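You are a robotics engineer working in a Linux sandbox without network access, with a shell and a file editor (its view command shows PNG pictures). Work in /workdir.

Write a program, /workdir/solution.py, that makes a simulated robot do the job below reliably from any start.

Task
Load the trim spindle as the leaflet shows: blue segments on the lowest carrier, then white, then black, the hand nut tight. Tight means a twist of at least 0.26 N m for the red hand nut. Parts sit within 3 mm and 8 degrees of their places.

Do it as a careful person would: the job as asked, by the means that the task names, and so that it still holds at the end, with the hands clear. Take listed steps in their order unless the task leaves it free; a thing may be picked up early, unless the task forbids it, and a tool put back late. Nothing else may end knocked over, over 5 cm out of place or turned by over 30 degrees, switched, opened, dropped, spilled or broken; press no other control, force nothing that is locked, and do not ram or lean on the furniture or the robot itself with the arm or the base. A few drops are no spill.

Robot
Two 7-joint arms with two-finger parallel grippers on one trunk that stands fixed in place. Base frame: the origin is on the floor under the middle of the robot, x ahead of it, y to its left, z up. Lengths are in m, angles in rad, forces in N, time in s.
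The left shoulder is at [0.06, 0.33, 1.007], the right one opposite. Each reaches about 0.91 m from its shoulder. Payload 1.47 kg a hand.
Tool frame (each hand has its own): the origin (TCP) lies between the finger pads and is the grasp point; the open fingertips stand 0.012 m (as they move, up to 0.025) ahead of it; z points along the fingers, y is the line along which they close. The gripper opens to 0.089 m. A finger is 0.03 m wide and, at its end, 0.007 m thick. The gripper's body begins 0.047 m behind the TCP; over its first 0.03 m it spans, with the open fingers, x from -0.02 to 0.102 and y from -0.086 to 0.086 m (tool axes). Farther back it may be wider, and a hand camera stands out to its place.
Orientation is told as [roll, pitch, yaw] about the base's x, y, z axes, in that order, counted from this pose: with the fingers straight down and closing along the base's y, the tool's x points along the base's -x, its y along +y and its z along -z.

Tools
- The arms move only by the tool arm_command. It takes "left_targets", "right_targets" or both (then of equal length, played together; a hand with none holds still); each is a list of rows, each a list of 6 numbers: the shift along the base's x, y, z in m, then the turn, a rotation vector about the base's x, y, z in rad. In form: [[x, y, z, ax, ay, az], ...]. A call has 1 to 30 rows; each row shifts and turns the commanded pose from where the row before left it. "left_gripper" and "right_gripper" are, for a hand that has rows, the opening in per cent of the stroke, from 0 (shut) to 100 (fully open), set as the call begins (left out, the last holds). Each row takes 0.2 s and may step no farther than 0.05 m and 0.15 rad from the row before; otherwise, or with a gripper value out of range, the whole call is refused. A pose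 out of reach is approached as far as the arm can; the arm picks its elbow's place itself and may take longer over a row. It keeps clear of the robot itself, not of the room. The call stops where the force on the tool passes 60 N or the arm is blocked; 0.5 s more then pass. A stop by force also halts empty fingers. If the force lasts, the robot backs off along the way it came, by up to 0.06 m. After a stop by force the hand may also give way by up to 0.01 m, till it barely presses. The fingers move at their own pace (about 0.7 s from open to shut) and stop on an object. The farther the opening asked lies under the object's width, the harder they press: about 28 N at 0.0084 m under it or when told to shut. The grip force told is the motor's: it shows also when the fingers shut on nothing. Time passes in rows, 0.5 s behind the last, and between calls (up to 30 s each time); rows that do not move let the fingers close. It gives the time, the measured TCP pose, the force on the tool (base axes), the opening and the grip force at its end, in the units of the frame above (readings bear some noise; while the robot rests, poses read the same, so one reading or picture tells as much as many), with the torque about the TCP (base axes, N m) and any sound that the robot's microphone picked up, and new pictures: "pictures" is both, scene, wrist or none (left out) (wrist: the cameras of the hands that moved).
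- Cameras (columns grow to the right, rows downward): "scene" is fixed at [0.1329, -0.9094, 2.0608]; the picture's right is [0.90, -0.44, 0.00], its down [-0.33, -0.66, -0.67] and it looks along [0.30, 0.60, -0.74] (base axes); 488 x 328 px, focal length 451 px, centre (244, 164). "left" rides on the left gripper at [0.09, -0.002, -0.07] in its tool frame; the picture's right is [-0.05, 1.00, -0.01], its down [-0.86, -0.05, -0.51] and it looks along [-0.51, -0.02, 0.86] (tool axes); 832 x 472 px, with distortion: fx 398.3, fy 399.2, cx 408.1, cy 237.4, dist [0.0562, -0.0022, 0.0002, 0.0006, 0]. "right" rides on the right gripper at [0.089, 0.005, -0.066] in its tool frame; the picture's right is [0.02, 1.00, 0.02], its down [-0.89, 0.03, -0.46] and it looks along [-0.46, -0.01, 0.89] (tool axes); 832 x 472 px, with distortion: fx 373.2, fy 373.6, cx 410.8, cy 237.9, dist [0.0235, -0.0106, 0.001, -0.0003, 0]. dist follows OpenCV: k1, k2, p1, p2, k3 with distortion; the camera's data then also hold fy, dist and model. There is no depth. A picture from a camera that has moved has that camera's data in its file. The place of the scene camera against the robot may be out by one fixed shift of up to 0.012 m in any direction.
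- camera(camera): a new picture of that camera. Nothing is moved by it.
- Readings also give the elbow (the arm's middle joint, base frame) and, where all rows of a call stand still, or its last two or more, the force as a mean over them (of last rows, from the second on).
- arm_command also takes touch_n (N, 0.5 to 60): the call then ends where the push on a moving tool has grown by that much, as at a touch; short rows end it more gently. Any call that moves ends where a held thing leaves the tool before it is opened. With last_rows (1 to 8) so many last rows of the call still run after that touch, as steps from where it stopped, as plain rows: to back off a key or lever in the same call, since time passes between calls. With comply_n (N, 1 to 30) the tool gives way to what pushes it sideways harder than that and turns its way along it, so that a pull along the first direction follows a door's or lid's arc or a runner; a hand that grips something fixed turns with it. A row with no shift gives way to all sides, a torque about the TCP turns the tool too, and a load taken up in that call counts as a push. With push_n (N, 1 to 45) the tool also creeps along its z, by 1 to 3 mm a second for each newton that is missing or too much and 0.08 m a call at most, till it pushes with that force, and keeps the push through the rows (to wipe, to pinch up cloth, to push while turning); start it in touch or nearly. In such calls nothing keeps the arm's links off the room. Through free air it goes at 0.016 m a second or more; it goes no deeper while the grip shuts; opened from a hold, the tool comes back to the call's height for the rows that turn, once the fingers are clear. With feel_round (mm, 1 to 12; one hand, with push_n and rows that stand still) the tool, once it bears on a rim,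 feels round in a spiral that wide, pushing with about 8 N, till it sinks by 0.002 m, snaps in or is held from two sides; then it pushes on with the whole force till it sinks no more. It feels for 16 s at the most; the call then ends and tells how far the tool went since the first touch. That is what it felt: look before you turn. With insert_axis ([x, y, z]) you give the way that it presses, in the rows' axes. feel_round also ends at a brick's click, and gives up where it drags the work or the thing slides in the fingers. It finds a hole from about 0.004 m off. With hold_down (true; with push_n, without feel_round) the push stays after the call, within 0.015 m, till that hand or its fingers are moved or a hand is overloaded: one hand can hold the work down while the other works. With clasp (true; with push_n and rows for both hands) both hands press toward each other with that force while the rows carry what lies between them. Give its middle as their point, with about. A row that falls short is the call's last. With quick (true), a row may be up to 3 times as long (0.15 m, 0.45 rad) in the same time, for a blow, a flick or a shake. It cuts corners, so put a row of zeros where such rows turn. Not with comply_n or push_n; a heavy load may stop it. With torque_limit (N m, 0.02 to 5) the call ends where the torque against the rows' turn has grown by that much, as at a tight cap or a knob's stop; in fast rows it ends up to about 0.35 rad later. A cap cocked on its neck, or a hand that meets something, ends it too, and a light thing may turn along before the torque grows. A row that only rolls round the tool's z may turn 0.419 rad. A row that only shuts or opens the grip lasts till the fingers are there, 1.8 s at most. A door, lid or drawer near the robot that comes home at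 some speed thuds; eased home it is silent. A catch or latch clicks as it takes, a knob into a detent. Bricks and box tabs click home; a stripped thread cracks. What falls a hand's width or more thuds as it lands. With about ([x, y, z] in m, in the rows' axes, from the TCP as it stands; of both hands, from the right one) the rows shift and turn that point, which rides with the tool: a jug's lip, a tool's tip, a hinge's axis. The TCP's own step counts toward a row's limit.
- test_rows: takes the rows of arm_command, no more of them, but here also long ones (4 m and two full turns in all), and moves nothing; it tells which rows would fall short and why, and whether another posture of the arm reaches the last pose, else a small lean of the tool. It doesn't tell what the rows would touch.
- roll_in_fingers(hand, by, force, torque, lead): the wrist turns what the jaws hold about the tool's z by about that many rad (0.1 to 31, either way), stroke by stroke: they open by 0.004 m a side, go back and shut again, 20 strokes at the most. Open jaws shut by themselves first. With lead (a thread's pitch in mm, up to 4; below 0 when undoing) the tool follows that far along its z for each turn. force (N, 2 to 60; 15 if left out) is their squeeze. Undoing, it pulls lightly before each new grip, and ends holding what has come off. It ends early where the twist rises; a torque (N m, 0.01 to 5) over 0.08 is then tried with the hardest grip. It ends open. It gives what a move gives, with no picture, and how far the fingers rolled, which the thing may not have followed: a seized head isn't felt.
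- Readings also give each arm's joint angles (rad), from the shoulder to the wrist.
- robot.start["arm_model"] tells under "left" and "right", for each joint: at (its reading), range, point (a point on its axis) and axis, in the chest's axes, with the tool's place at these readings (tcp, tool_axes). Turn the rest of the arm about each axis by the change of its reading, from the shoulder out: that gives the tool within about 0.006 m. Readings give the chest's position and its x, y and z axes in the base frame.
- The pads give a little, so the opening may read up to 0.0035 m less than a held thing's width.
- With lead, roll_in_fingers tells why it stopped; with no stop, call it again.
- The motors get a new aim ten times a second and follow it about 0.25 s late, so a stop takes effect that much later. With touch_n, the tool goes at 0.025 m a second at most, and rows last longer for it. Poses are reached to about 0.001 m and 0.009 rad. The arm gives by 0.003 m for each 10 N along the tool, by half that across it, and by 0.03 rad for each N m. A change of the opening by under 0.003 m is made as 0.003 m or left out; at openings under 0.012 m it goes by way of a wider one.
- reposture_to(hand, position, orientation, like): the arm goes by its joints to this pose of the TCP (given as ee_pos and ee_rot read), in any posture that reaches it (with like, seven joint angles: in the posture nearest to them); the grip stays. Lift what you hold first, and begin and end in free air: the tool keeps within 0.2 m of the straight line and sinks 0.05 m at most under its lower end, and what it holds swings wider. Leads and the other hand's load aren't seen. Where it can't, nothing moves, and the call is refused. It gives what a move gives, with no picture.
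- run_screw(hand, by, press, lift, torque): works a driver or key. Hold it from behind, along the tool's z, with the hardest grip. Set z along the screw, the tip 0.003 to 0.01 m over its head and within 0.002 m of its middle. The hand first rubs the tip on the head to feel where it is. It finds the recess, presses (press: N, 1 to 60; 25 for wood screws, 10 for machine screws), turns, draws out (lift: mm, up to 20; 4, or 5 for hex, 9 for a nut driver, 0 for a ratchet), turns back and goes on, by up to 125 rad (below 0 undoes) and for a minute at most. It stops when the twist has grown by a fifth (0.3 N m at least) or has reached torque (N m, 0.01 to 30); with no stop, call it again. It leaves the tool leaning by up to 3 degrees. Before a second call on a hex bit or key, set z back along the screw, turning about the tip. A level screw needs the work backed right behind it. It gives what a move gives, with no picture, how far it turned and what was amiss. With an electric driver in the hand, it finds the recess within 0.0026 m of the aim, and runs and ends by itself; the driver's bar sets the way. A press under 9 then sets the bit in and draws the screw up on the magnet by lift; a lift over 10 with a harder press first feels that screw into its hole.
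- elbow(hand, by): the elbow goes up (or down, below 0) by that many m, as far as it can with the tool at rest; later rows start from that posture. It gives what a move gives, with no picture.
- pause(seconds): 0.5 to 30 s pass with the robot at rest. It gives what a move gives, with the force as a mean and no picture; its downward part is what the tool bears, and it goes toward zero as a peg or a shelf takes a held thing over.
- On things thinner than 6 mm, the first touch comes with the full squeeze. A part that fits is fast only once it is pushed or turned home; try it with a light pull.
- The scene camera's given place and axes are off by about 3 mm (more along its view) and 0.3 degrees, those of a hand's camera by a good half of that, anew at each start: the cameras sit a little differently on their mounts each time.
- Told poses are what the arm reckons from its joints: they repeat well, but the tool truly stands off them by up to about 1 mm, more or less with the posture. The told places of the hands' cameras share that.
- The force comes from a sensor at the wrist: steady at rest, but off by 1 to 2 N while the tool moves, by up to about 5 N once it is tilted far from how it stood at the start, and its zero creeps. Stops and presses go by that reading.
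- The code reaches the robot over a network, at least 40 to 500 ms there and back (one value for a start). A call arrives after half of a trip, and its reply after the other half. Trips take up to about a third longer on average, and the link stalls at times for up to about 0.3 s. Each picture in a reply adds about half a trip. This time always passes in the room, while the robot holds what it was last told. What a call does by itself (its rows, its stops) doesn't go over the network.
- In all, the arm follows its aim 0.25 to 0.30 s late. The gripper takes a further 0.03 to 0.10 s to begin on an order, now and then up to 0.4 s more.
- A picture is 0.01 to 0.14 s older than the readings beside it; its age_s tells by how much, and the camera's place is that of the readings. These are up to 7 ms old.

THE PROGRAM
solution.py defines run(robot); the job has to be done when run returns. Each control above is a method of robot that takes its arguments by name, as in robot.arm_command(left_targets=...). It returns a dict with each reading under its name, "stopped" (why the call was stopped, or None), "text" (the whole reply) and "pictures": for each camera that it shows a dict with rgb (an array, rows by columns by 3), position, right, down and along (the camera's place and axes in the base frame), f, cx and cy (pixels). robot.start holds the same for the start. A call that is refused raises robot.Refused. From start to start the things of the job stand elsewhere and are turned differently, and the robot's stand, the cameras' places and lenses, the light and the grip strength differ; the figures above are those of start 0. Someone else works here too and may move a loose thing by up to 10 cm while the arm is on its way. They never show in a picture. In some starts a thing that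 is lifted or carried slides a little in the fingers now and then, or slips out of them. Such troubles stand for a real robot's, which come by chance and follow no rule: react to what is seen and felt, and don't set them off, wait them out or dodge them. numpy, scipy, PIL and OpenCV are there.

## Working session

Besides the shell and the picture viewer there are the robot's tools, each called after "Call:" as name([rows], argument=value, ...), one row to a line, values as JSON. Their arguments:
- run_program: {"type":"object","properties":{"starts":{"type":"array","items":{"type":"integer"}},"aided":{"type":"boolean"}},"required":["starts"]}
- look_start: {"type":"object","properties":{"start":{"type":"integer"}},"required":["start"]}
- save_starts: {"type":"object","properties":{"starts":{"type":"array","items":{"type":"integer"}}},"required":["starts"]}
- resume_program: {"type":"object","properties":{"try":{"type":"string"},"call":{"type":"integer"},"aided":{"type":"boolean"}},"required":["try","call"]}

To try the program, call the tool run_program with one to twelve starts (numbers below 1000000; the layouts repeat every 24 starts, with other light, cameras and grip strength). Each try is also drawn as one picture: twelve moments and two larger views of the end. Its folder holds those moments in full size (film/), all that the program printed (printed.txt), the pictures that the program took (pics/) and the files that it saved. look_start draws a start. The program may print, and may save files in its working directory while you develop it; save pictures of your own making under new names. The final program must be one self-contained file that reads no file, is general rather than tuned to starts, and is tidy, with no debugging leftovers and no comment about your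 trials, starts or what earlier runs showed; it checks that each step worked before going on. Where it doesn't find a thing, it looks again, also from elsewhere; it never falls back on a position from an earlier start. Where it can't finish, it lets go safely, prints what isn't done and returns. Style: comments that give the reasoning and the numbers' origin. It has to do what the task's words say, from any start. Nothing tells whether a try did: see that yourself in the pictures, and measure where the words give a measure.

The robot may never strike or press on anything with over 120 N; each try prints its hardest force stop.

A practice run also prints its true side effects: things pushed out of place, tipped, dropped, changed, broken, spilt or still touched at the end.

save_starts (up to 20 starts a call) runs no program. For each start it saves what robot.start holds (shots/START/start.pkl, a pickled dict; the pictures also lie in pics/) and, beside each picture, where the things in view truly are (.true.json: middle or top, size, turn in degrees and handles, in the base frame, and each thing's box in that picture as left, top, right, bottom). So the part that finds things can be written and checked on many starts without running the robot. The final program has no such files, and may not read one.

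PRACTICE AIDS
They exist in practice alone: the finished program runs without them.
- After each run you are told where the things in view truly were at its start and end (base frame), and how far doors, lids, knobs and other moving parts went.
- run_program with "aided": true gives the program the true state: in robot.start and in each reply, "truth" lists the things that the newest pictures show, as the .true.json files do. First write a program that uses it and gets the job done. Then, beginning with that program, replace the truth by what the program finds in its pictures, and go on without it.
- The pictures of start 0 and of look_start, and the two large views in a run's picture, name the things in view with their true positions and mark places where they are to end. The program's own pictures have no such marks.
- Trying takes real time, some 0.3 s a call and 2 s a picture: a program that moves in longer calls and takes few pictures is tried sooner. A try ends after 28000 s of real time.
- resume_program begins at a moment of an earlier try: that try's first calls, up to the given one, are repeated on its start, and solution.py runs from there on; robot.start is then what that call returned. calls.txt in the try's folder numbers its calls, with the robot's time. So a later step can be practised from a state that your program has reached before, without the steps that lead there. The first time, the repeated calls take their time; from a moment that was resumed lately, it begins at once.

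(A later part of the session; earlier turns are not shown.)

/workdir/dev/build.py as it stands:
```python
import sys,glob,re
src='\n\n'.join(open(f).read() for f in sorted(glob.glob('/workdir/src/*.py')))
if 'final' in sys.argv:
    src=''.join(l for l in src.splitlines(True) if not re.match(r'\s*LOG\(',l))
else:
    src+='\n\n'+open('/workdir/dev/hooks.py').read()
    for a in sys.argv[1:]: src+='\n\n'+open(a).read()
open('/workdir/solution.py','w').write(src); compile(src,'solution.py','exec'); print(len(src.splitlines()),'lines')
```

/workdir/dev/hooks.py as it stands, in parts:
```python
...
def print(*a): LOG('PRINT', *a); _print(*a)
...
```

View /workdir/dev/m1.png

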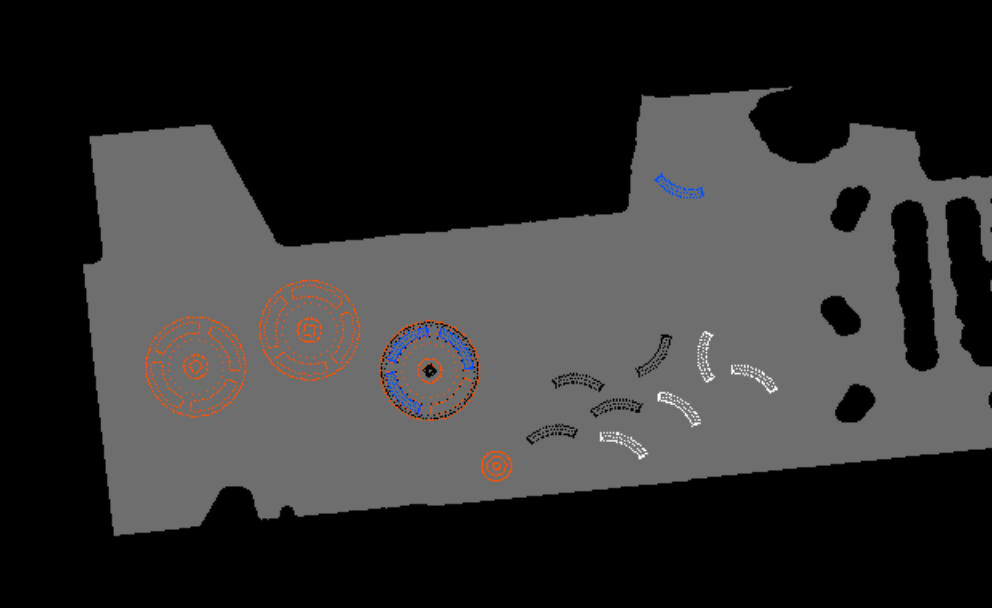

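```bash
cd /workdir; f() { sed -E "s/ E\[[^]]*\]//; s/'(left|right)_targets': //; s/ TEXT.*//; s/stopped in row/SR/" | cut -c1-${1:-230}; }; awk '$2>115 && $2<128' runs/025_start21/calls_log.txt | f; echo; awk '$2>1155 && $2<1182' runs/025_start22/calls_log.txt | sed -E 's/ Q\[[^]]*\]//; s/\{.*\} ->//' | f 140; awk '$2>1176 && $2<1179' runs/025_start22/calls_log.txt | head -1 | sed 's/.*TEXT//' | cut -c1-900
```

```text
44 117.9 arm {'left_gripper': 29.26797585880595, '4x[-1.4, 0.5, 0.1, 0.2, -0.2, -2.0]'} -> [686.5 232.9 915.1] [ 0.   0.2 25. ] F[0.2, -0.3, 0.1] T[0.04, 0.02, 0.0] Q[-0.23, 0.68, 0.57, 1.32, -0.36, 1.24, -2.35] w0.0264 g0.0 
45 121.0 arm {'touch_n': 6, '12x[0.0, -0.2, -56.1, 0.1, -0.2, 0.3]'} -> [686.6 232.9 857.7] [-0.1 -0.2 25.4] F[0.3, 0.0, 0.4] T[0.0, 0.04, 0.0] Q[-0.23, 0.73, 0.54, 1.41, -0.4, 1.1, -2.32] w0.0264 g0.0 
46 122.3 arm {'left_gripper': 0.0, '1x[0.0, 0.0, 0.0, 0.0, 0.0, 0.0]'} -> [686.3 232.5 858.1] [ 0.2 -0.3 25.7] F[-0.6, -1.7, 0.3] T[0.0, 0.01, 0.14] Q[-0.23, 0.73, 0.54, 1.41, -0.4, 1.1, -2.31] w0.012 g27.8 
47 123.2 arm {'1x[0.0, 0.0, 2.5, 0.0, -0.0, -0.0]'} -> [686.3 232.5 858.1] [ 0.2 -0.3 25.7] F[1.5, -1.4, -3.9] T[-0.05, -0.03, 0.16] Q[-0.23, 0.73, 0.54, 1.41, -0.4, 1.1, -2.31] w0.012 g27.9 
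48 125.9 arm {'touch_n': 25, '10x[-46.3, 1.5, 2.5, -0.4, 0.1, 13.9]'} -> [649.9 236.  870.6] [-2.2 -1.5 39.7] F[14.2, -0.3, 1.5] T[-0.25, -0.87, 0.09] Q[-0.29, 0.55, 0.54, 1.67, -0.33, 0.96, -2.09] w0.0125 g27.5 
49 127.3 arm {'touch_n': 25, '3x[-9.9, -2.0, -10.0, 0.7, 2.5, -0.0]'} -> [644.5 233.3 871.6] [-0.8 -0.8 39.8] F[16.5, 0.9, 15.4] T[-0.22, -0.87, 0.02] Q[-0.28, 0.55, 0.54, 1.66, -0.33, 1.0, -2.08] w0.0132 g27.6 

406 1156.9 arm  [636.6 224.6 886.5] [   0.3   -0.1 -123.1] F[1.0, 0.6, -1.4] T[-0.09, 0.15, -0.02] w0.0888 g0.1 
408 1160.2 arm  [636.  226.4 893.4] [  -0.3   -0.1 -123.1] F[0.9, 0.3, -1.4] T[-0.04, 0.15, -0.01] w0.0485 g0.1 
409 1162.1 arm  [636.3 225.1 864.7] [   0.2    0.  -123.1] F[1.1, 0.5, -1.1] T[-0.07, 0.17, -0.01] w0.0485 g0.0 
410 1163.8 arm  [635.9 225.5 865.1] [  -0.1    0.  -123. ] F[-1.7, 1.5, -0.7] T[-0.15, 0.19, 0.05] w0.0343 g27.5 
411 1164.8 arm  [636.  225.5 865. ] [  -0.1    0.  -125.4] F[-2.0, 0.8, -0.1] T[0.03, 0.36, 0.21] w0.0343 g27.3 
412 1166.0 arm  [636.5 225.8 864.9] [  -0.1    0.2 -128.1] F[0.2, 0.3, -1.1] T[-0.06, 0.12, 0.25] w0.0343 g27.9 
413 1167.1 arm  [636.5 225.8 864.9] [  -0.2    0.2 -130.9] F[0.1, 0.5, -1.0] T[0.02, 0.12, 0.2] w0.0343 g28.0 
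414 1168.2 arm  [636.  225.7 864.8] [  -0.1    0.4 -133.8] F[-1.6, 0.8, -0.2] T[-0.04, 0.16, 0.23] w0.0343 g27.4 
415 1169.3 arm  [636.6 225.7 864.7] [  -0.2    0.3 -136.8] F[0.3, 0.3, -1.1] T[-0.07, 0.21, 0.27] w0.0343 g27.6 
416 1170.6 arm  [636.4 226.  864.6] [   0.     0.3 -139.7] F[2.2, 1.4, -1.2] T[-0.11, 0.13, 0.23] w0.0343 g27.3 
417 1171.7 arm  [636.1 224.6 864.5] [  -0.1    0.3 -142.6] F[0.7, 0.2, -1.0] T[-0.1, 0.15, 0.19] w0.0343 g27.5 
418 1172.8 arm  [637.4 225.5 864.3] [   0.1    0.7 -145.4] F[-4.2, 1.2, 10.0] T[0.0, 0.28, 0.29] w0.0343 g27.1 
419 1173.9 arm  [637.5 225.8 863.3] [   0.2    0.5 -148. ] F[-2.7, 1.5, 9.3] T[-0.09, 0.2, 0.32] w0.0347 g28.1 
420 1175.0 arm  [637.6 225.8 862.5] [   0.2    0.8 -150.9] F[-2.8, 1.7, 8.3] T[-0.08, 0.19, 0.25] w0.0347 g27.2 
421 1176.2 arm  [638.2 226.1 861.7] [   0.2    0.4 -153.9] F[-2.8, 1.7, 8.9] T[-0.1, 0.17, 0.2] w0.0347 g27.6 
422 1177.2 arm  [638.5 226.4 861.1] [   0.2    0.7 -156.8] F[-2.8, 2.1, 9.0] T[-0.1, 0.25, 0.16] w0.0353 g28.5 
423 1178.3 arm  [638.5 226.4 860.5] [   0.3    0.5 -159.7] F[-0.1, 2.2, 7.8] T[-0.08, 0.17, 0.12] w0.0347 g27.8 
424 1179.6 arm  [638.7 226.4 859.6] [   0.3    0.6 -162.9] F[-1.3, 2.6, 9.5] T[-0.09, 0.21, -0.06] w0.0347 g28.3 
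425 1180.7 arm  [636.2 225.1 851.4] [   0.     0.2 -162.9] F[0.8, 0.7, -1.1] T[-0.09, 0.13, 0.0] w0.0485 g0.1 
426 1181.8 arm  [636.6 224.8 901.7] [   0.     0.2 -162.9] F[0.9, 0.6, -1.2] T[-0.09, 0.14, -0.02] w0.0485 g0.1 
 clock: 1176.2 | left_ee_pos: [0.6382, 0.2261, 0.8617] | left_ee_rot: [0.003, 0.007, -2.686] | left_force: [-2.8, 1.7, 8.9] | left_still pressing with: 10 | left_wrist_torque: [-0.1, 0.17, 0.2] | left_width: 0.0347 | left_gripper_force: 27.6 | left_joint angles: [0.178, 0.492, 0.0, 1.689, -0.002, 0.953, 0.635] | left_elbow: [0.2419, 0.297, 1.2409] | right_ee_pos: [0.34, -0.3298, 1.0372] | right_ee_rot: [0.0, 0.001, -3.137] | right_force: [-1.1, 0.5, -0.4] | right_wrist_torque: [-0.05, -0.16, 0.02] | right_width: 0.0673 | right_gripper_force: 0.0 | right_joint angles: [-0.003, -0.693, 0.002, 2.436, 0.002, 1.396, -0.007] | right_elbow: [-0.0868, -0.3289, 1.2661] | left joints allow a turn about the tool's z of: [4.189, -2.967] | chest position: [-0.0003, 0.0001, 1.007] | chest axes: [[1.0, 0.0, 0.0003], [0.0, 1.0, 0.0], [-0.0003, 0.0, 1.0]]
```

```bash
cd /workdir; grep -h -B1 "'touch_n': 25" runs/0{18,21,25}*/calls_log.txt | grep -v "^--" | sed -E "s/ E\[[^]]*\]//; s/ Q\[[^]]*\]//; s/'(left|right)_targets': //; s/'touch_n': 25, //; s/^[0-9]+ [0-9.]+ arm //; s/ w0.*//" | cut -c1-150; cat > solution.py <<'EOF'
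import numpy as np
def run(robot):
    r=robot.start; z0=r['left_ee_pos'][2]
    for push,step in ((10,0.1),(7,0.1),(14,0.1),(10,0.15)):
        out=[]
        for k in range(5):
            r=robot.arm_command(left_targets=[[0,0,0,0,0,-step]],push_n=push,hold_down=True)
            out.append((r['left_wrist_torque'][2],r['left_force'][2],round((r['left_ee_pos'][2]-z0)*1e3,1),r['left_width']))
        print(push,step,out,r['stopped'])
        r=robot.arm_command(left_targets=[[0]*6],left_gripper=55)
        r=robot.arm_command(left_targets=[[0,0,(z0-r['left_ee_pos'][2])/5,0,0,step]]*5); print(r['left_wrist_torque'],r['left_ee_pos'])
        r=robot.arm_command(left_targets=[[0]*6],left_gripper=0)
    r=robot.arm_command(left_targets=[[0]*6],left_gripper=55)
EOF
```

```text
{'1x[0.0, 0.0, 2.5, 0.0, 0.0, -0.0]'} -> [680.9 173.1 857.8] [ 0.4 -0.3 92.8] F[1.3, -0.4, -3.2] T[0.02, 0.08, -0.07]
{'12x[-48.9, 28.9, 2.5, -0.2, -0.5, 24.4]'} -> [631.2 201.8 857.1] [ -0.2   0.2 117. ] F[0.2, -0.6, -11.5] T[-0.02, 0.01, -0.04]
{'1x[0.0, 0.0, 2.5, 0.0, -0.0, -0.0]'} -> [712.9  73.5 854.5] [  0.  -19.8  59.9] F[1.7, -1.4, -4.3] T[0.04, -0.1, -0.02]
{'26x[-122.6, 31.3, 2.5, 0.1, -0.3, -25.2]'} -> [590.1 106.  853.7] [  0.2 -19.8  34.5] F[0.8, -0.1, -15.0] T[0.0, 0.09, -0.02]
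{'1x[0.0, 0.0, 2.5, 0.0, -0.0, -0.0]'} -> [707.5 227.3 845.2] [-0.1  0.  42.4] F[2.3, -0.4, -5.8] T[-0.06, -0.01, 0.14]
{'14x[-67.5, 14.7, 2.5, 0.1, 0.1, 1.1]'} -> [644.3 240.7 848.7] [-1.1 -0.7 43.3] F[9.0, -2.0, -10.1] T[-0.14, -0.56, 0.06]
{'1x[0.0, 0.0, 2.5, 0.0, -0.0, -0.0]'} -> [666.   53.5 842.7] [-0.1 -0.1 81.4] F[5.5, -0.9, -3.9] T[-0.16, -0.08, -0.16]
{'18x[-82.0, -35.5, 2.5, -0.0, 0.1, -26.0]'} -> [586.7  21.5 843.7] [-0.3 -0.6 56.1] F[8.3, 1.8, -6.0] T[-0.05, -0.49, 0.02]
{'1x[0.0, 0.0, 2.5, 0.0, -0.0, -0.0]'} -> [726.1 130.  858.2] [ -0.3 -20.1  16.4] F[0.7, -0.6, -3.0] T[0.11, -0.16, -0.18]
{'25x[-120.1, 7.4, 2.5, 0.2, 0.2, 0.2]'} -> [606.2 138.1 857.7] [  0.5 -19.5  16.6] F[2.2, 0.4, -11.2] T[0.01, 0.03, 0.0]
{'1x[0.0, 0.0, 2.5, 0.0, -0.0, 0.0]'} -> [618.4 142.1 857.1] [ 0.2  0.  16.1] F[2.3, -1.1, -5.4] T[0.02, -0.13, 0.14]
{'2x[-2.4, -4.1, 2.5, -0.2, -0.1, 10.5]'} -> [614.5 138.6 857.8] [ 0.2  0.5 26.2] F[-2.1, 1.8, -3.3] T[0.01, -0.03, -0.12]
{'1x[0.0, 0.0, 2.5, 0.0, -0.0, -0.0]'} -> [682.8 177.9 861.7] [ 0.  0. 33.] F[1.5, 0.8, -4.5] T[-0.05, -0.03, 0.17]
{'11x[-50.8, 16.1, 2.5, 0.0, -0.0, 1.5]'} -> [631.9 194.5 861.5] [ 0.   0.2 34.2] F[0.1, 0.2, -12.9] T[-0.04, -0.01, 0.0]
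{'1x[0.0, 0.0, 2.5, 0.0, -0.0, -0.0]'} -> [716.2  33.  838.3] [  0.4 -19.9   2. ] F[1.0, -0.7, -4.3] T[0.04, 0.13, -0.05]
{'24x[-118.1, 8.1, 2.5, -0.2, -0.2, 23.8]'} -> [598.7  40.6 840.2] [  0.1 -19.9  25.8] F[0.7, -0.2, -11.4] T[0.01, 0.12, 0.02]
{'1x[0.0, 0.0, 2.5, 0.0, -0.0, 0.0]'} -> [709.1 133.2 854.7] [ 0.   0.1 74.1] F[2.1, -0.6, -4.9] T[-0.02, -0.08, 0.01]
{'22x[-109.1, -3.2, 2.5, 0.1, -0.0, 23.7]'} -> [599.6 131.9 855.5] [ 0.1 -0.1 97.7] F[2.8, 0.9, -9.8] T[-0.01, -0.01, 0.03]
{'1x[0.0, 0.0, 2.5, 0.0, -0.0, -0.0]'} -> [678.3 274.1 857.8] [ 0.   0.1 86.2] F[1.2, -0.4, -3.4] T[0.0, -0.13, 0.12]
{'10x[-46.3, -0.1, 2.5, 0.1, 0.0, 26.7]'} -> [632.1 274.  857.8] [  0.3   0.2 112.5] F[0.1, -0.3, -13.3] T[0.0, -0.05, 0.03]
{'1x[0.0, 0.0, 2.5, 0.0, -0.0, 0.0]'} -> [684.1 114.6 850.6] [ 0.   0.  81.2] F[2.1, -1.5, -5.9] T[0.02, -0.03, 0.11]
{'18x[-84.1, -16.6, 2.5, 0.0, -0.0, 24.9]'} -> [601.3 101.3 851.8] [ -0.2  -0.1 106.2] F[3.7, 1.2, -9.7] T[0.07, -0.15, 0.06]
{'1x[0.0, 0.0, 2.5, 0.0, 0.0, -0.0]'} -> [718.9 182.6 850.7] [ 0.3 -0.3 97.5] F[0.1, -1.3, -3.4] T[0.07, 0.02, 0.04]
{'19x[-78.9, 51.4, 2.5, -0.2, -0.4, 23.8]'} -> [639.7 233.6 851.1] [  0.1   0.2 121. ] F[3.9, -1.3, -9.3] T[0.01, -0.03, 0.0]
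{'1x[0.0, 0.0, 2.5, 0.0, -0.0, 0.0]'} -> [676.2 218.4 841.8] [-0.2  0.3 10.3] F[1.5, 0.5, -4.0] T[-0.06, -0.14, 0.11]
{'7x[-28.2, 15.6, 2.5, 0.3, -0.2, 25.2]'} -> [647.1 233.  841.8] [ 0.2  0.1 35. ] F[-0.6, -0.3, -11.4] T[0.01, -0.23, -0.04]
{'1x[0.0, 0.0, 2.5, 0.0, -0.0, -0.0]'} -> [716.   33.6 838.5] [ -0.2 -20.2   1.4] F[1.5, -1.0, -4.4] T[-0.02, 0.11, -0.05]
{'24x[-117.9, 7.5, 2.5, 0.2, 0.3, 24.3]'} -> [599.7  41.  839.2] [  0.3 -19.7  25.3] F[0.5, -0.1, -11.4] T[-0.01, 0.13, 0.01]
{'1x[0.0, 0.0, 2.5, 0.0, -0.0, -0.0]'} -> [686.3 232.5 858.1] [ 0.2 -0.3 25.7] F[1.5, -1.4, -3.9] T[-0.05, -0.03, 0.16]
{'10x[-46.3, 1.5, 2.5, -0.4, 0.1, 13.9]'} -> [649.9 236.  870.6] [-2.2 -1.5 39.7] F[14.2, -0.3, 1.5] T[-0.25, -0.87, 0.09]
{'3x[-9.9, -2.0, -10.0, 0.7, 2.5, -0.0]'} -> [644.5 233.3 871.6] [-0.8 -0.8 39.8] F[16.5, 0.9, 15.4] T[-0.22, -0.87, 0.02]
{'1x[0.0, 0.0, 2.5, 0.0, -0.0, -0.0]'} -> [675.6 247.8 858.7] [ 0.  -0.1 41.4] F[3.2, -1.0, -5.2] T[-0.02, -0.06, -0.14]
{'8x[-35.6, 2.2, 2.5, -0.1, 0.1, -1.8]'} -> [642.7 251.4 860.6] [-0.8 -0.8 40.2] F[8.2, -0.7, -8.4] T[-0.07, -0.5, 0.01]
{'1x[0.0, 0.0, 2.5, 0.0, 0.0, 0.0]'} -> [721.1 204.9 834.4] [ 0.   0.  97.2] F[1.5, -0.3, -4.1] T[-0.01, 0.0, -0.13]
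{'17x[-81.1, 13.1, 2.5, 0.0, 0.0, 20.4]'} -> [639.1 219.3 834.3] [  0.2   0.2 117.8] F[-0.1, 0.2, -12.6] T[-0.02, 0.0, -0.01]
{'1x[0.0, 0.0, 2.5, 0.0, -0.0, 0.0]'} -> [640.5 294.7 836.1] [ 0.   0.1 15.8] F[-2.2, 1.3, -3.1] T[-0.03, -0.07, -0.12]
{'4x[-0.5, -4.7, 2.5, 0.0, -0.1, 26.3]'} -> [639.7 290.  837.2] [ 0.2  0.2 42. ] F[-1.9, -0.3, -9.0] T[-0.05, 0.01, 0.03]
```

Call:
resume_program(try="025_start22", call=410, aided=true)

```text
start 22: the program ran to its end; ended at 1200 s after 33 calls; force stops 0; side effects: the hand isn't clear of carrier; picture: runs/026_start22/film.png
truly, at the start (base frame, m): spindle stand middle [0.723, 0.206, 0.789], turned -88.0 degrees; trim carrier middle [0.58, 0.391, 0.746], turned -72.0 degrees; blue trim segment middle [0.57, 0.0, 0.737], turned -112.0 degrees; blue trim segment middle [0.729, -0.063, 0.737], turned -86.0 degrees; blue trim segment middle [0.713, 0.078, 0.737], turned -85.0 degrees; blue trim segment middle [0.751, 0.085, 0.737], turned -88.0 degrees; trim carrier middle [0.731, 0.388, 0.746], turned -82.0 degrees; white trim segment middle [0.574, -0.112, 0.737], turned -56.0 degrees; white trim segment middle [0.599, 0.065, 0.737], turned -86.0 degrees; white trim segment middle [0.671, -0.005, 0.737], turned -73.0 degrees; white trim segment middle [0.801, -0.101, 0.737], turned 61.0 degrees; trim carrier middle [0.683, 0.562, 0.746], turned -81.0 degrees; black trim segment middle [0.609, -0.019, 0.737], turned -95.0 degrees; black trim segment middle [0.632, -0.14, 0.737], turned -36.0 degrees; black trim segment middle [0.627, 0.123, 0.737], turned -67.0 degrees; black trim segment middle [0.815, 0.003, 0.737], turned 75.0 degrees
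truly, at the end (base frame, m): spindle stand middle [0.641, 0.229, 0.789], turned -98.0 degrees; trim carrier middle [0.641, 0.229, 0.761], turned -99.0 degrees; blue trim segment middle [0.633, 0.188, 0.756], turned 170.0 degrees; blue trim segment middle [0.6, 0.236, 0.756], turned 81.0 degrees; blue trim segment middle [0.681, 0.222, 0.756], turned -99.0 degrees; blue trim segment middle [0.647, 0.27, 0.756], turned -9.0 degrees; trim carrier middle [0.641, 0.229, 0.79], turned -98.0 degrees; white trim segment middle [0.682, 0.223, 0.785], turned -97.0 degrees; white trim segment middle [0.635, 0.188, 0.785], turned 172.0 degrees; white trim segment middle [0.6, 0.235, 0.785], turned 82.0 degrees; trim carrier middle [0.641, 0.229, 0.82], turned 172.0 degrees; black trim segment middle [0.681, 0.223, 0.815], turned -98.0 degrees; black trim segment middle [0.635, 0.188, 0.815], turned 172.0 degrees; black trim segment middle [0.6, 0.235, 0.815], turned 82.0 degrees; red hand nut middle [0.641, 0.229, 0.844], turned 148.0 degrees; leaflet middle [0.941, 0.225, 0.859], turned -80.0 degrees
10 0.1 [(0.23, 3.9, -0.3, 0.0343), (0.31, 8.4, -0.8, 0.0343), (0.36, 9.4, -1.4, 0.0343), (0.27, 8.1, -2.5, 0.0347), (0.19, 7.1, -3.6, 0.0353)] None
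[-0.13, 0.11, -0.01] [0.6368, 0.2252, 0.8649]
7 0.1 [(-0.01, 3.3, -0.4, 0.0347), (0.26, 5.7, -1.2, 0.034), (0.41, 7.1, -1.4, 0.034), (0.44, 6.6, -1.8, 0.034), (0.36, 6.5, -1.9, 0.0343)] None
[-0.05, 0.16, -0.01] [0.6369, 0.2248, 0.8657]
14 0.1 [(0.34, 7.6, 0.6, 0.0347), (0.2, 10.4, -1.4, 0.0353), (0.15, 10.3, -3.3, 0.0347), (-0.03, 10.5, -5.4, 0.0343), (0.24, 11.3, -6.8, 0.034)] None
[-0.12, 0.18, -0.01] [0.6368, 0.2247, 0.8649]
10 0.15 [(0.31, 4.2, -0.4, 0.034), (0.41, 8.0, -0.8, 0.0343), (0.29, 6.3, -2.4, 0.0347), (0.16, 6.7, -4.1, 0.0347), (0.18, 7.4, -5.6, 0.034)] None
[-0.13, 0.15, -0.01] [0.6367, 0.2252, 0.8659]
```

```bash
cd /workdir && python dev/build.py && wc -l src/*.py && cat src/e_plan.py
```

```text
2115 lines
   359 src/a_geometry.py
   393 src/b_vision.py
   142 src/c_arm.py
   284 src/d_scene.py
   323 src/e_plan.py
   551 src/f_job.py
  2052 total
# ---------------------------------------------------------------------------- planning

class Grip:
    """A way to hold a part: the tool's pose T in the part's frame. The jaws close across
    `point` (nominal mm), where the fingertips end. The tool may lean about the closing
    line, which reaches farther; above 0 it leans away from its camera's side."""

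    def __init__(self, part, point, yaw, width, lean, aside=None, twist=0.0, room=14):
        if aside is None:               # the tips' low corner dips a little under the point
            dip = min(2.8, point[2] - 2.2)
            aside = -np.sign(lean) * max(0, 15 - dip / max(abs(np.sin(lean)), 0.01))
        self.lean, self.twist, self.width = lean, twist, float(part.size(width))
        self.opening = self.width + (room + 12 * bool(twist)) * MM
        at = part.unrolled() @ pose(part.size(point), (0, 0, yaw))
        tool = pose(turn=(0, lean, 0)) @ DOWN @ pose((-aside * MM, 0, -fingertip(self.width)))
        self.T = at @ tool
        # Jaws that come at a twist turn the part square to themselves as they close.
        self.approach = at @ yawed(twist) @ tool

    @property
    def points(self):
        return np.vstack([hand_points(self.opening), hand_points(self.width)])


# How high on each part the fingertips end: over the pocket's rim (3.3), over the plate,
# on the knob, and over the hub of a second carrier (80).
TIP_HEIGHT = {Segment: 5.6, Carrier: 14, Nut: 6, Stand: 86}


def seating_grips(part):
    """The grips in which a part can go to its seat."""
    point, width = (0, 0, TIP_HEIGHT[part.shape]), part.shape.grip_width
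    if part.shape is Segment:
        # End to end, with the camera outside, or the hand would meet the post; on the
        # lowest carrier it even has to lean away from it. The fingers stand 5 mm
        # outward, to pass the neighbouring segments.
        return [Grip(part, point, np.pi, width, lean * DEG, aside=-5) for lean in (0, -9)]
    return [Grip(part, point, yaw * DEG, width, 0) for yaw in range(0, 360, 30)]


def holds(part):
    """Where a part can be gripped: point, yaw, width and twist."""
    z, flat = TIP_HEIGHT[part.shape], not part.overturned()
    if part.shape is not Segment:
        step = 90 if part.shape is Stand else 180 if abs(np.sin(part.roll())) > 0.5 else 30
        for yaw in range(0, 360, step):
            yield (0, 0, z), yaw * DEG, part.shape.grip_width, 0
        return
    for side in (90, -90):
        # End to end; on its round back, one end is under 5 mm high. Or across the band,
        # whose curve adds 2 mm to its width.
        yield (0, 0, z if flat or part.roll() < 0 else 2.2), (90 + side) * DEG, Segment.grip_width, 0
        for at, twist in ((0, 0), (18, 0), (-18, 0), (18, 25), (-18, -25)):
            yield (on_band(at * DEG, z, -1) * (flat, 1, 1), (at * flat + side) * DEG,
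                   2 * BAND_HALF + 2, twist * DEG)


def carrying_grips(part):
    """The grips in which a part can be moved about the bench, the plainest first."""
    grips = [Grip(part, point, yaw, width, lean * DEG, twist=twist)
             for point, yaw, width, twist in holds(part) for lean in (0, 20, -20, 35, -35, 48)]
    return sorted(grips, key=lambda grip: abs(grip.lean) + 2 * abs(grip.twist) - grip.width)


def narrow_grips(part):
    """More grips, for a part that is hemmed in: the jaws barely open, and off its middle."""
    return [Grip(part, point, yaw, width, lean * DEG, aside, room=7)
            for lean, aside in ((0, 0), (0, 10), (0, -10), (10, 5), (10, -10), (-10, 10), (-10, -5),
                                (22, -3), (-22, 3), (35, None), (-35, None))
            for point, yaw, width, twist in holds(part) if not twist]


def off_upright(part, T):
    """How far a part in this pose is from standing properly. A segment's two faces are alike."""
    return abs(wrap(tilt_of(T), np.pi)) if part.shape is Segment else tilt_of(T)


def rightings(part, grip):
    """Ways to let an overturned part go, relative to its upright place. The hand can't lean
    enough to right it fully, but it need only be rolled past the point where it tips: 30
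    degrees for a segment on edge, 66 for the nut on its head. The fingers' corners need
    12 mm under it."""
    lying = inv(part.unrolled())
    turn = 50 * DEG if part.shape is Segment else min(80 * DEG, tilt_of(lying) - 20 * DEG)
    for angle in (turn, -turn) * part.overturned():
        T = pose(turn=angle * (lying @ grip.T)[:3, 1]) @ lying
        if (off_upright(part, T) < off_upright(part, lying) - turn / 2
                and tilt_of(T @ grip.T @ DOWN) < 62 * DEG):
            yield raised(T, max(0.012, -part.at(T).bottom()))


def first(moves):
    return next(filter(None, moves), None)


def poses_at(places, z, yaws):
    """Level poses for every place (first axis) and yaw (second axis)."""
    T = np.tile([pose((0, 0, z), (0, 0, yaw)) for yaw in yaws], (len(places), 1, 1, 1))
    T[..., :2, 3] = places[:, None]
    return T


def off_line(points, a, b):
    """The points' distances from the stretch between a and b, as seen from above."""
    along = ((points - a) * (b - a)).sum(-1) / (((b - a) ** 2).sum(-1) + 1e-9)
    return np.linalg.norm(points - a - along.clip(0, 1)[..., None] * (b - a), axis=-1)


# A part goes either to a seat (relative to the top part) or to a place on the bench.
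Move = namedtuple("Move", "part hand grip seat place")


class Planner:
    """Chooses the next move. A bold planner uses the arms' last reserve, passes closer by
    the parts, and reaches over the leaflet."""
    AMPLE = 28                          # mm of reach to spare at a place of our own choosing

    def __init__(self, scene, hands, bold):
        self.scene, self.hands, self.bold = scene, hands, bold
        self.spare, self.margin = (3, 3 * MM) if bold else (16, 5 * MM)
        self.slope = Obstacles.GENTLE if bold else Obstacles.STEEP

    def obstacles(self, without, margin=None, slope=None):
        parts = [part for part in self.scene.parts if part not in without]
        return Obstacles(self.scene, parts, margin or self.margin, slope or self.slope)

    def reaches(self, hand, T, spare):
        """Whether the hand can come down on these tool poses from aloft."""
        way = np.array([self.scene.overlooking(T), at_height(T, self.scene.aloft), T])
        return hand.reaches(way, spare).all(0)

    def takes(self, part, choices, ignored=()):
        """Of pairs of hand and grip, those that can take the part where it lies, and have not
        been tried in vain."""
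        obstacles = self.obstacles([part, *ignored])
        return [(hand, grip) for hand, grip in choices for T in [part.T @ grip.approach]
                if self.reaches(hand, T, self.spare) and obstacles.admit(hand, T, grip.points)
                and not any(apart(T, tried) < 3 * MM and np.allclose(T, tried, atol=0.1)
                            for tried in self.scene.mishaps)]

    def squeezes_in(self, part):
        """The same for a part that is hemmed in, going by its neighbours' true shapes."""
        near = [other for other in self.scene.parts
                if other is not part and apart(other.T, part.T) < 0.15]
        points = np.vstack([other.hull() for other in [self.scene.stand, *near]])
        points = points[:, None] - np.arange(0, 0.06, 0.015)[:, None] * (0, 0, 1)   # the way down
        gaps = {grip: gap_to_boxes(local(part.T @ grip.T, points), np.vstack(
                    [hand_boxes(grip.opening), hand_boxes(grip.width + 2 * MM)[:6]])).min()
                for grip in narrow_grips(part)}
        roomy = sorted((grip for grip in gaps if gaps[grip] > 0),
                       key=lambda grip: -min(gaps[grip], 2.5 * MM))
        return self.takes(part, self.either_hand(roomy), near)

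    def either_hand(self, grips):
        return [(hand, grip) for grip in grips for hand in self.hands]

    def seatings(self, part):
        """For each pair of hand and grip, the seats that it can put a wanted part in."""
        scene, (_, seats) = self.scene, self.scene.wanted()
        if part.shape is not Segment:   # the others fit four ways round
            seats = [seats[0] @ yawed(k * QUARTER) for k in range(4)]
        around = [scene.stand] * (part.shape is not Segment)
        obstacles = self.obstacles([*scene.stack, *around], 4 * MM, Obstacles.GENTLE)
        return {(hand, grip): fitting for hand, grip in self.either_hand(seating_grips(part))
                if (fitting := [seat for seat in seats for T in [scene.top.T @ seat @ grip.T]
                                if self.reaches(hand, T, self.spare)
                                and obstacles.admit(hand, T, grip.points)])}

    def effort(self, move):
        """Short ways and little turning are best, and a hand that is out already."""
        A, B = move.part.T @ move.grip.T, self.scene.top.T @ move.seat @ move.grip.T
        now, first, second = move.hand.posture(np.array([move.hand.T, A, B]))[2]
        turning = abs(now - first) + 2 * abs(first - second) + abs(second)
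        return apart(A, B) + 0.03 * turning + abs(move.grip.lean) + 0.1 * move.hand.parked

    def wanted_parts(self):
        kind, _ = self.scene.wanted()
        parts = [part for part in self.scene.loose if part.kind == kind and not part.astray]
        return sorted(parts, key=lambda part: apart(part.T, self.scene.stand.T))

    def strays(self):
        return [part for part in self.scene.loose if part.astray]

    def tidy_one(self):
        """Set a part that has gone astray down properly."""
        return first(self.put_aside(part) for part in self.strays())

    def seat_one(self):
        """The easiest move that takes a part straight to its seat."""
        parts = self.wanted_parts()
        seatings = parts and self.seatings(parts[0])
        moves = [Move(part, hand, grip, seat, None) for part in parts
                 for hand, grip in self.takes(part, seatings) for seat in seatings[hand, grip]]
        return min(moves, key=self.effort, default=None)

    def ready_one(self):
        """Set a part down where it can be taken straight to its seat."""
        parts = self.wanted_parts()
        takers = parts and list(self.seatings(parts[0]))
        return takers and first(self.shift(part, takers) for part in parts)

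    def make_room(self):
        """When no wanted part can be brought on: put one, or else a neighbour, elsewhere."""
        wanted = self.wanted_parts() + self.strays()
        nearest = sorted(self.scene.loose, key=lambda a: min(apart(a.T, b.T) for b in wanted))
        return first(self.put_aside(part, *[(other.T, other.T) for other in [part, *wanted]])
                     for part in nearest)

    def put_aside(self, part, *keep_off):
        """Move a part to where it is easy to take, well off some stretches between poses."""
        return self.shift(part, self.either_hand(seating_grips(part.at(np.eye(4)))[::3]), keep_off)

    def free_spots(self, part, turns, keep_off):
        """Poses in which the part could lie, 20 mm from the bench's edge and from strange
        things, and well off some stretches. Near and roomy ones come first."""
        scene = self.scene
        radius, area = part.size(part.shape.radius), scene.work_area()
        others = covered([other for other in scene.parts if other is not part], 0)
        places, inside, room = (a[::8, ::8] for a in (
            MAP, depth_in(area) - radius, depth_in(area & ~others) - radius))
        # A segment is slim, and fits where its circle would not.
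        good = (inside > 0.015) & (room > (-0.012 if part.shape is Segment else 0.006))
        for A, B in keep_off:           # 30 mm more than the stand would need there
            good &= off_line(places, A[:2, 3], B[:2, 3]) > radius + 0.09
        spots = poses_at(places[good], scene.bench, yaw_of(part.T) + turns)
        cost = apart(spots, part.T) + 0.02 * abs(turns) - 4 * room[good, None].clip(None, 0.025)
        return spots.reshape(-1, 4, 4)[np.argsort(cost, axis=None)]

    def shift(self, part, takers, keep_off=()):
        """Move a part to a free place from which one of the takers can take it."""
        givers = self.takes(part, self.either_hand(carrying_grips(part)))
        if self.bold and not givers:
            givers = self.squeezes_in(part)
        spots = self.free_spots(part, np.arange(-180, 180, 30) * DEG,
                                [(self.scene.stand.T, self.scene.stand.T), *keep_off])
        taken = np.transpose([self.reaches(hand, spots @ grip.T, self.AMPLE)
                              for hand, grip in takers])
        spots, taken = spots[taken.any(1)], taken[taken.any(1)]
        obstacles = self.obstacles([part], self.margin + 5 * MM)
        # What can't be righted from where it lies is moved as it is, to where there is more room.
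        plain = inv(part.unrolled()) if part.overturned() else pose((0, 0, 0.015 * abs(part.roll())))
        ways = [(hand, grip, release) for hand, grip in givers for release in rightings(part, grip)]
        for hand, grip, release in ways + [(hand, grip, plain) for hand, grip in givers]:
            points = np.vstack([grip.points, part.at(inv(grip.T)).hull()])
            tools = raised(spots @ release @ grip.T, 2 * MM)
            for i in np.flatnonzero(self.reaches(hand, tools, 16))[:200]:
                if obstacles.admit(hand, tools[i], points) and any(
                        able and obstacles.admit(taker, spots[i] @ hold.T, hold.points)
                        for able, (taker, hold) in zip(taken[i], takers)):
                    return Move(part, hand, grip, None, spots[i] @ release)
        return None

    def resting_place(self, hand):
        """The nearest good place for the part that a hand holds, just as it holds it."""
        scene, part = self.scene, hand.held.at(hand.T @ hand.held.T)
        release = inv(at_height(levelled(part.T), part.bottom())) @ part.T
        obstacles = self.obstacles([], 6 * MM)
        points = np.vstack([hand_points(hand.read("width") + 8 * MM), hand.held.hull()])
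        for keep_off in [scene.stand.T, *scene.mishaps[-1:]], []:
            turns = np.arange(-90, 91, 45) * DEG
            places = self.free_spots(part, turns, [(T, T) for T in keep_off]) @ release
            tools = places @ inv(hand.held.T)
            for i in np.flatnonzero(self.reaches(hand, tools, 10)):
                if obstacles.admit(hand, raised(tools[i], 6 * MM), points):
                    return places[i]
        raise Setback(f"there is no room to set the {part} down")

    def pocket_tools(self, stands):
        """For poses of the stand, and each pocket of its lowest carrier: grips and tool poses."""
        stand = self.scene.stand
        pocket = raised(pose(stand.size(Carrier.pocket)), stand.size(Stand.foot))
        grips = seating_grips(Part(Segment, pocket, stand.scale))
        return [[(grip, stands @ yawed(k * QUARTER) @ pocket @ grip.T) for grip in grips]
                for k in range(4)]

    def served(self, stands, spare):
        """For poses of the stand, whether some hand reaches each of its pockets."""
        return np.all([np.any([np.all([self.reaches(hand, T, spare) for _, T in tools], 0)
                               for hand in self.hands], 0)
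                       for tools in self.pocket_tools(stands)], 0)

    def unhindered(self, stand, obstacles):
        return all(obstacles.admit(self.hands[0], T, grip.points) or
                   obstacles.admit(self.hands[1], T, grip.points)
                   for tools in self.pocket_tools(stand) for grip, T in tools)

    def stand_move(self):
        """A move toward having the stand where the hands can get all round it; None if it
        is there. It is slid no farther than it has to be, once its way is cleared."""
        scene, T = self.scene, self.scene.stand.T
        spare, margin = (2, 4 * MM) if scene.stack else (18, 8 * MM)
        if self.served(T, spare) and self.unhindered(
                T, self.obstacles(scene.parts, margin, Obstacles.GENTLE)):
            return None
        places = MAP[::4, ::4][(depth_in(scene.work_area()) > 0.075)[::4, ::4]]
        places = places[np.linalg.norm(places - T[:2, 3], axis=1) < 0.22]
        turns = np.arange(-25, 26, 12.5) * DEG
        goals = poses_at(places, scene.bench, yaw_of(T) + turns)
        in_way = np.transpose([off_line(part.hull()[::5, None, :2], T[:2, 3], places).min(0)
                               < scene.stand.size(Stand.radius + 8) for part in scene.loose])
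        # Clearing a part away counts like sliding the stand farther by the part's radius.
        clearing = in_way @ [part.size(part.shape.radius) for part in scene.loose]
        cost = np.where(self.served(goals, self.AMPLE),
                        apart(goals, T) + 0.02 * abs(turns) + clearing[:, None], np.inf)
        handle = scene.top if len(scene.carriers) == len(TIERS) else scene.stand
        obstacles = self.obstacles([scene.stand, *scene.stack], slope=Obstacles.GENTLE)
        holders = [(hand, grip) for hand, grip in self.either_hand(carrying_grips(handle))
                   if self.reaches(hand, handle.T @ grip.T, 8)
                   and obstacles.admit(hand, handle.T @ grip.T, grip.points)]
        obstacles = self.obstacles(scene.parts, 14 * MM, Obstacles.GENTLE)
        for index in np.argsort(cost, axis=None)[:min(300, np.isfinite(cost).sum())]:
            i, j = np.unravel_index(index, cost.shape)
            place = goals[i, j] @ inv(T) @ handle.T
            holder = next(((hand, grip) for hand, grip in holders
                           if self.reaches(hand, place @ grip.T, 8) and np.ptp(
                               hand.posture(np.array([handle.T, place]) @ grip.T)[2]) < 2), None)
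            if holder and self.unhindered(goals[i, j], obstacles):
                if not in_way[i].any():
                    return Move(handle, *holder, None, place)
                for k in np.flatnonzero(in_way[i]):
                    if move := self.put_aside(scene.loose[k], (T, goals[i, j])):
                        return move
        return None
```

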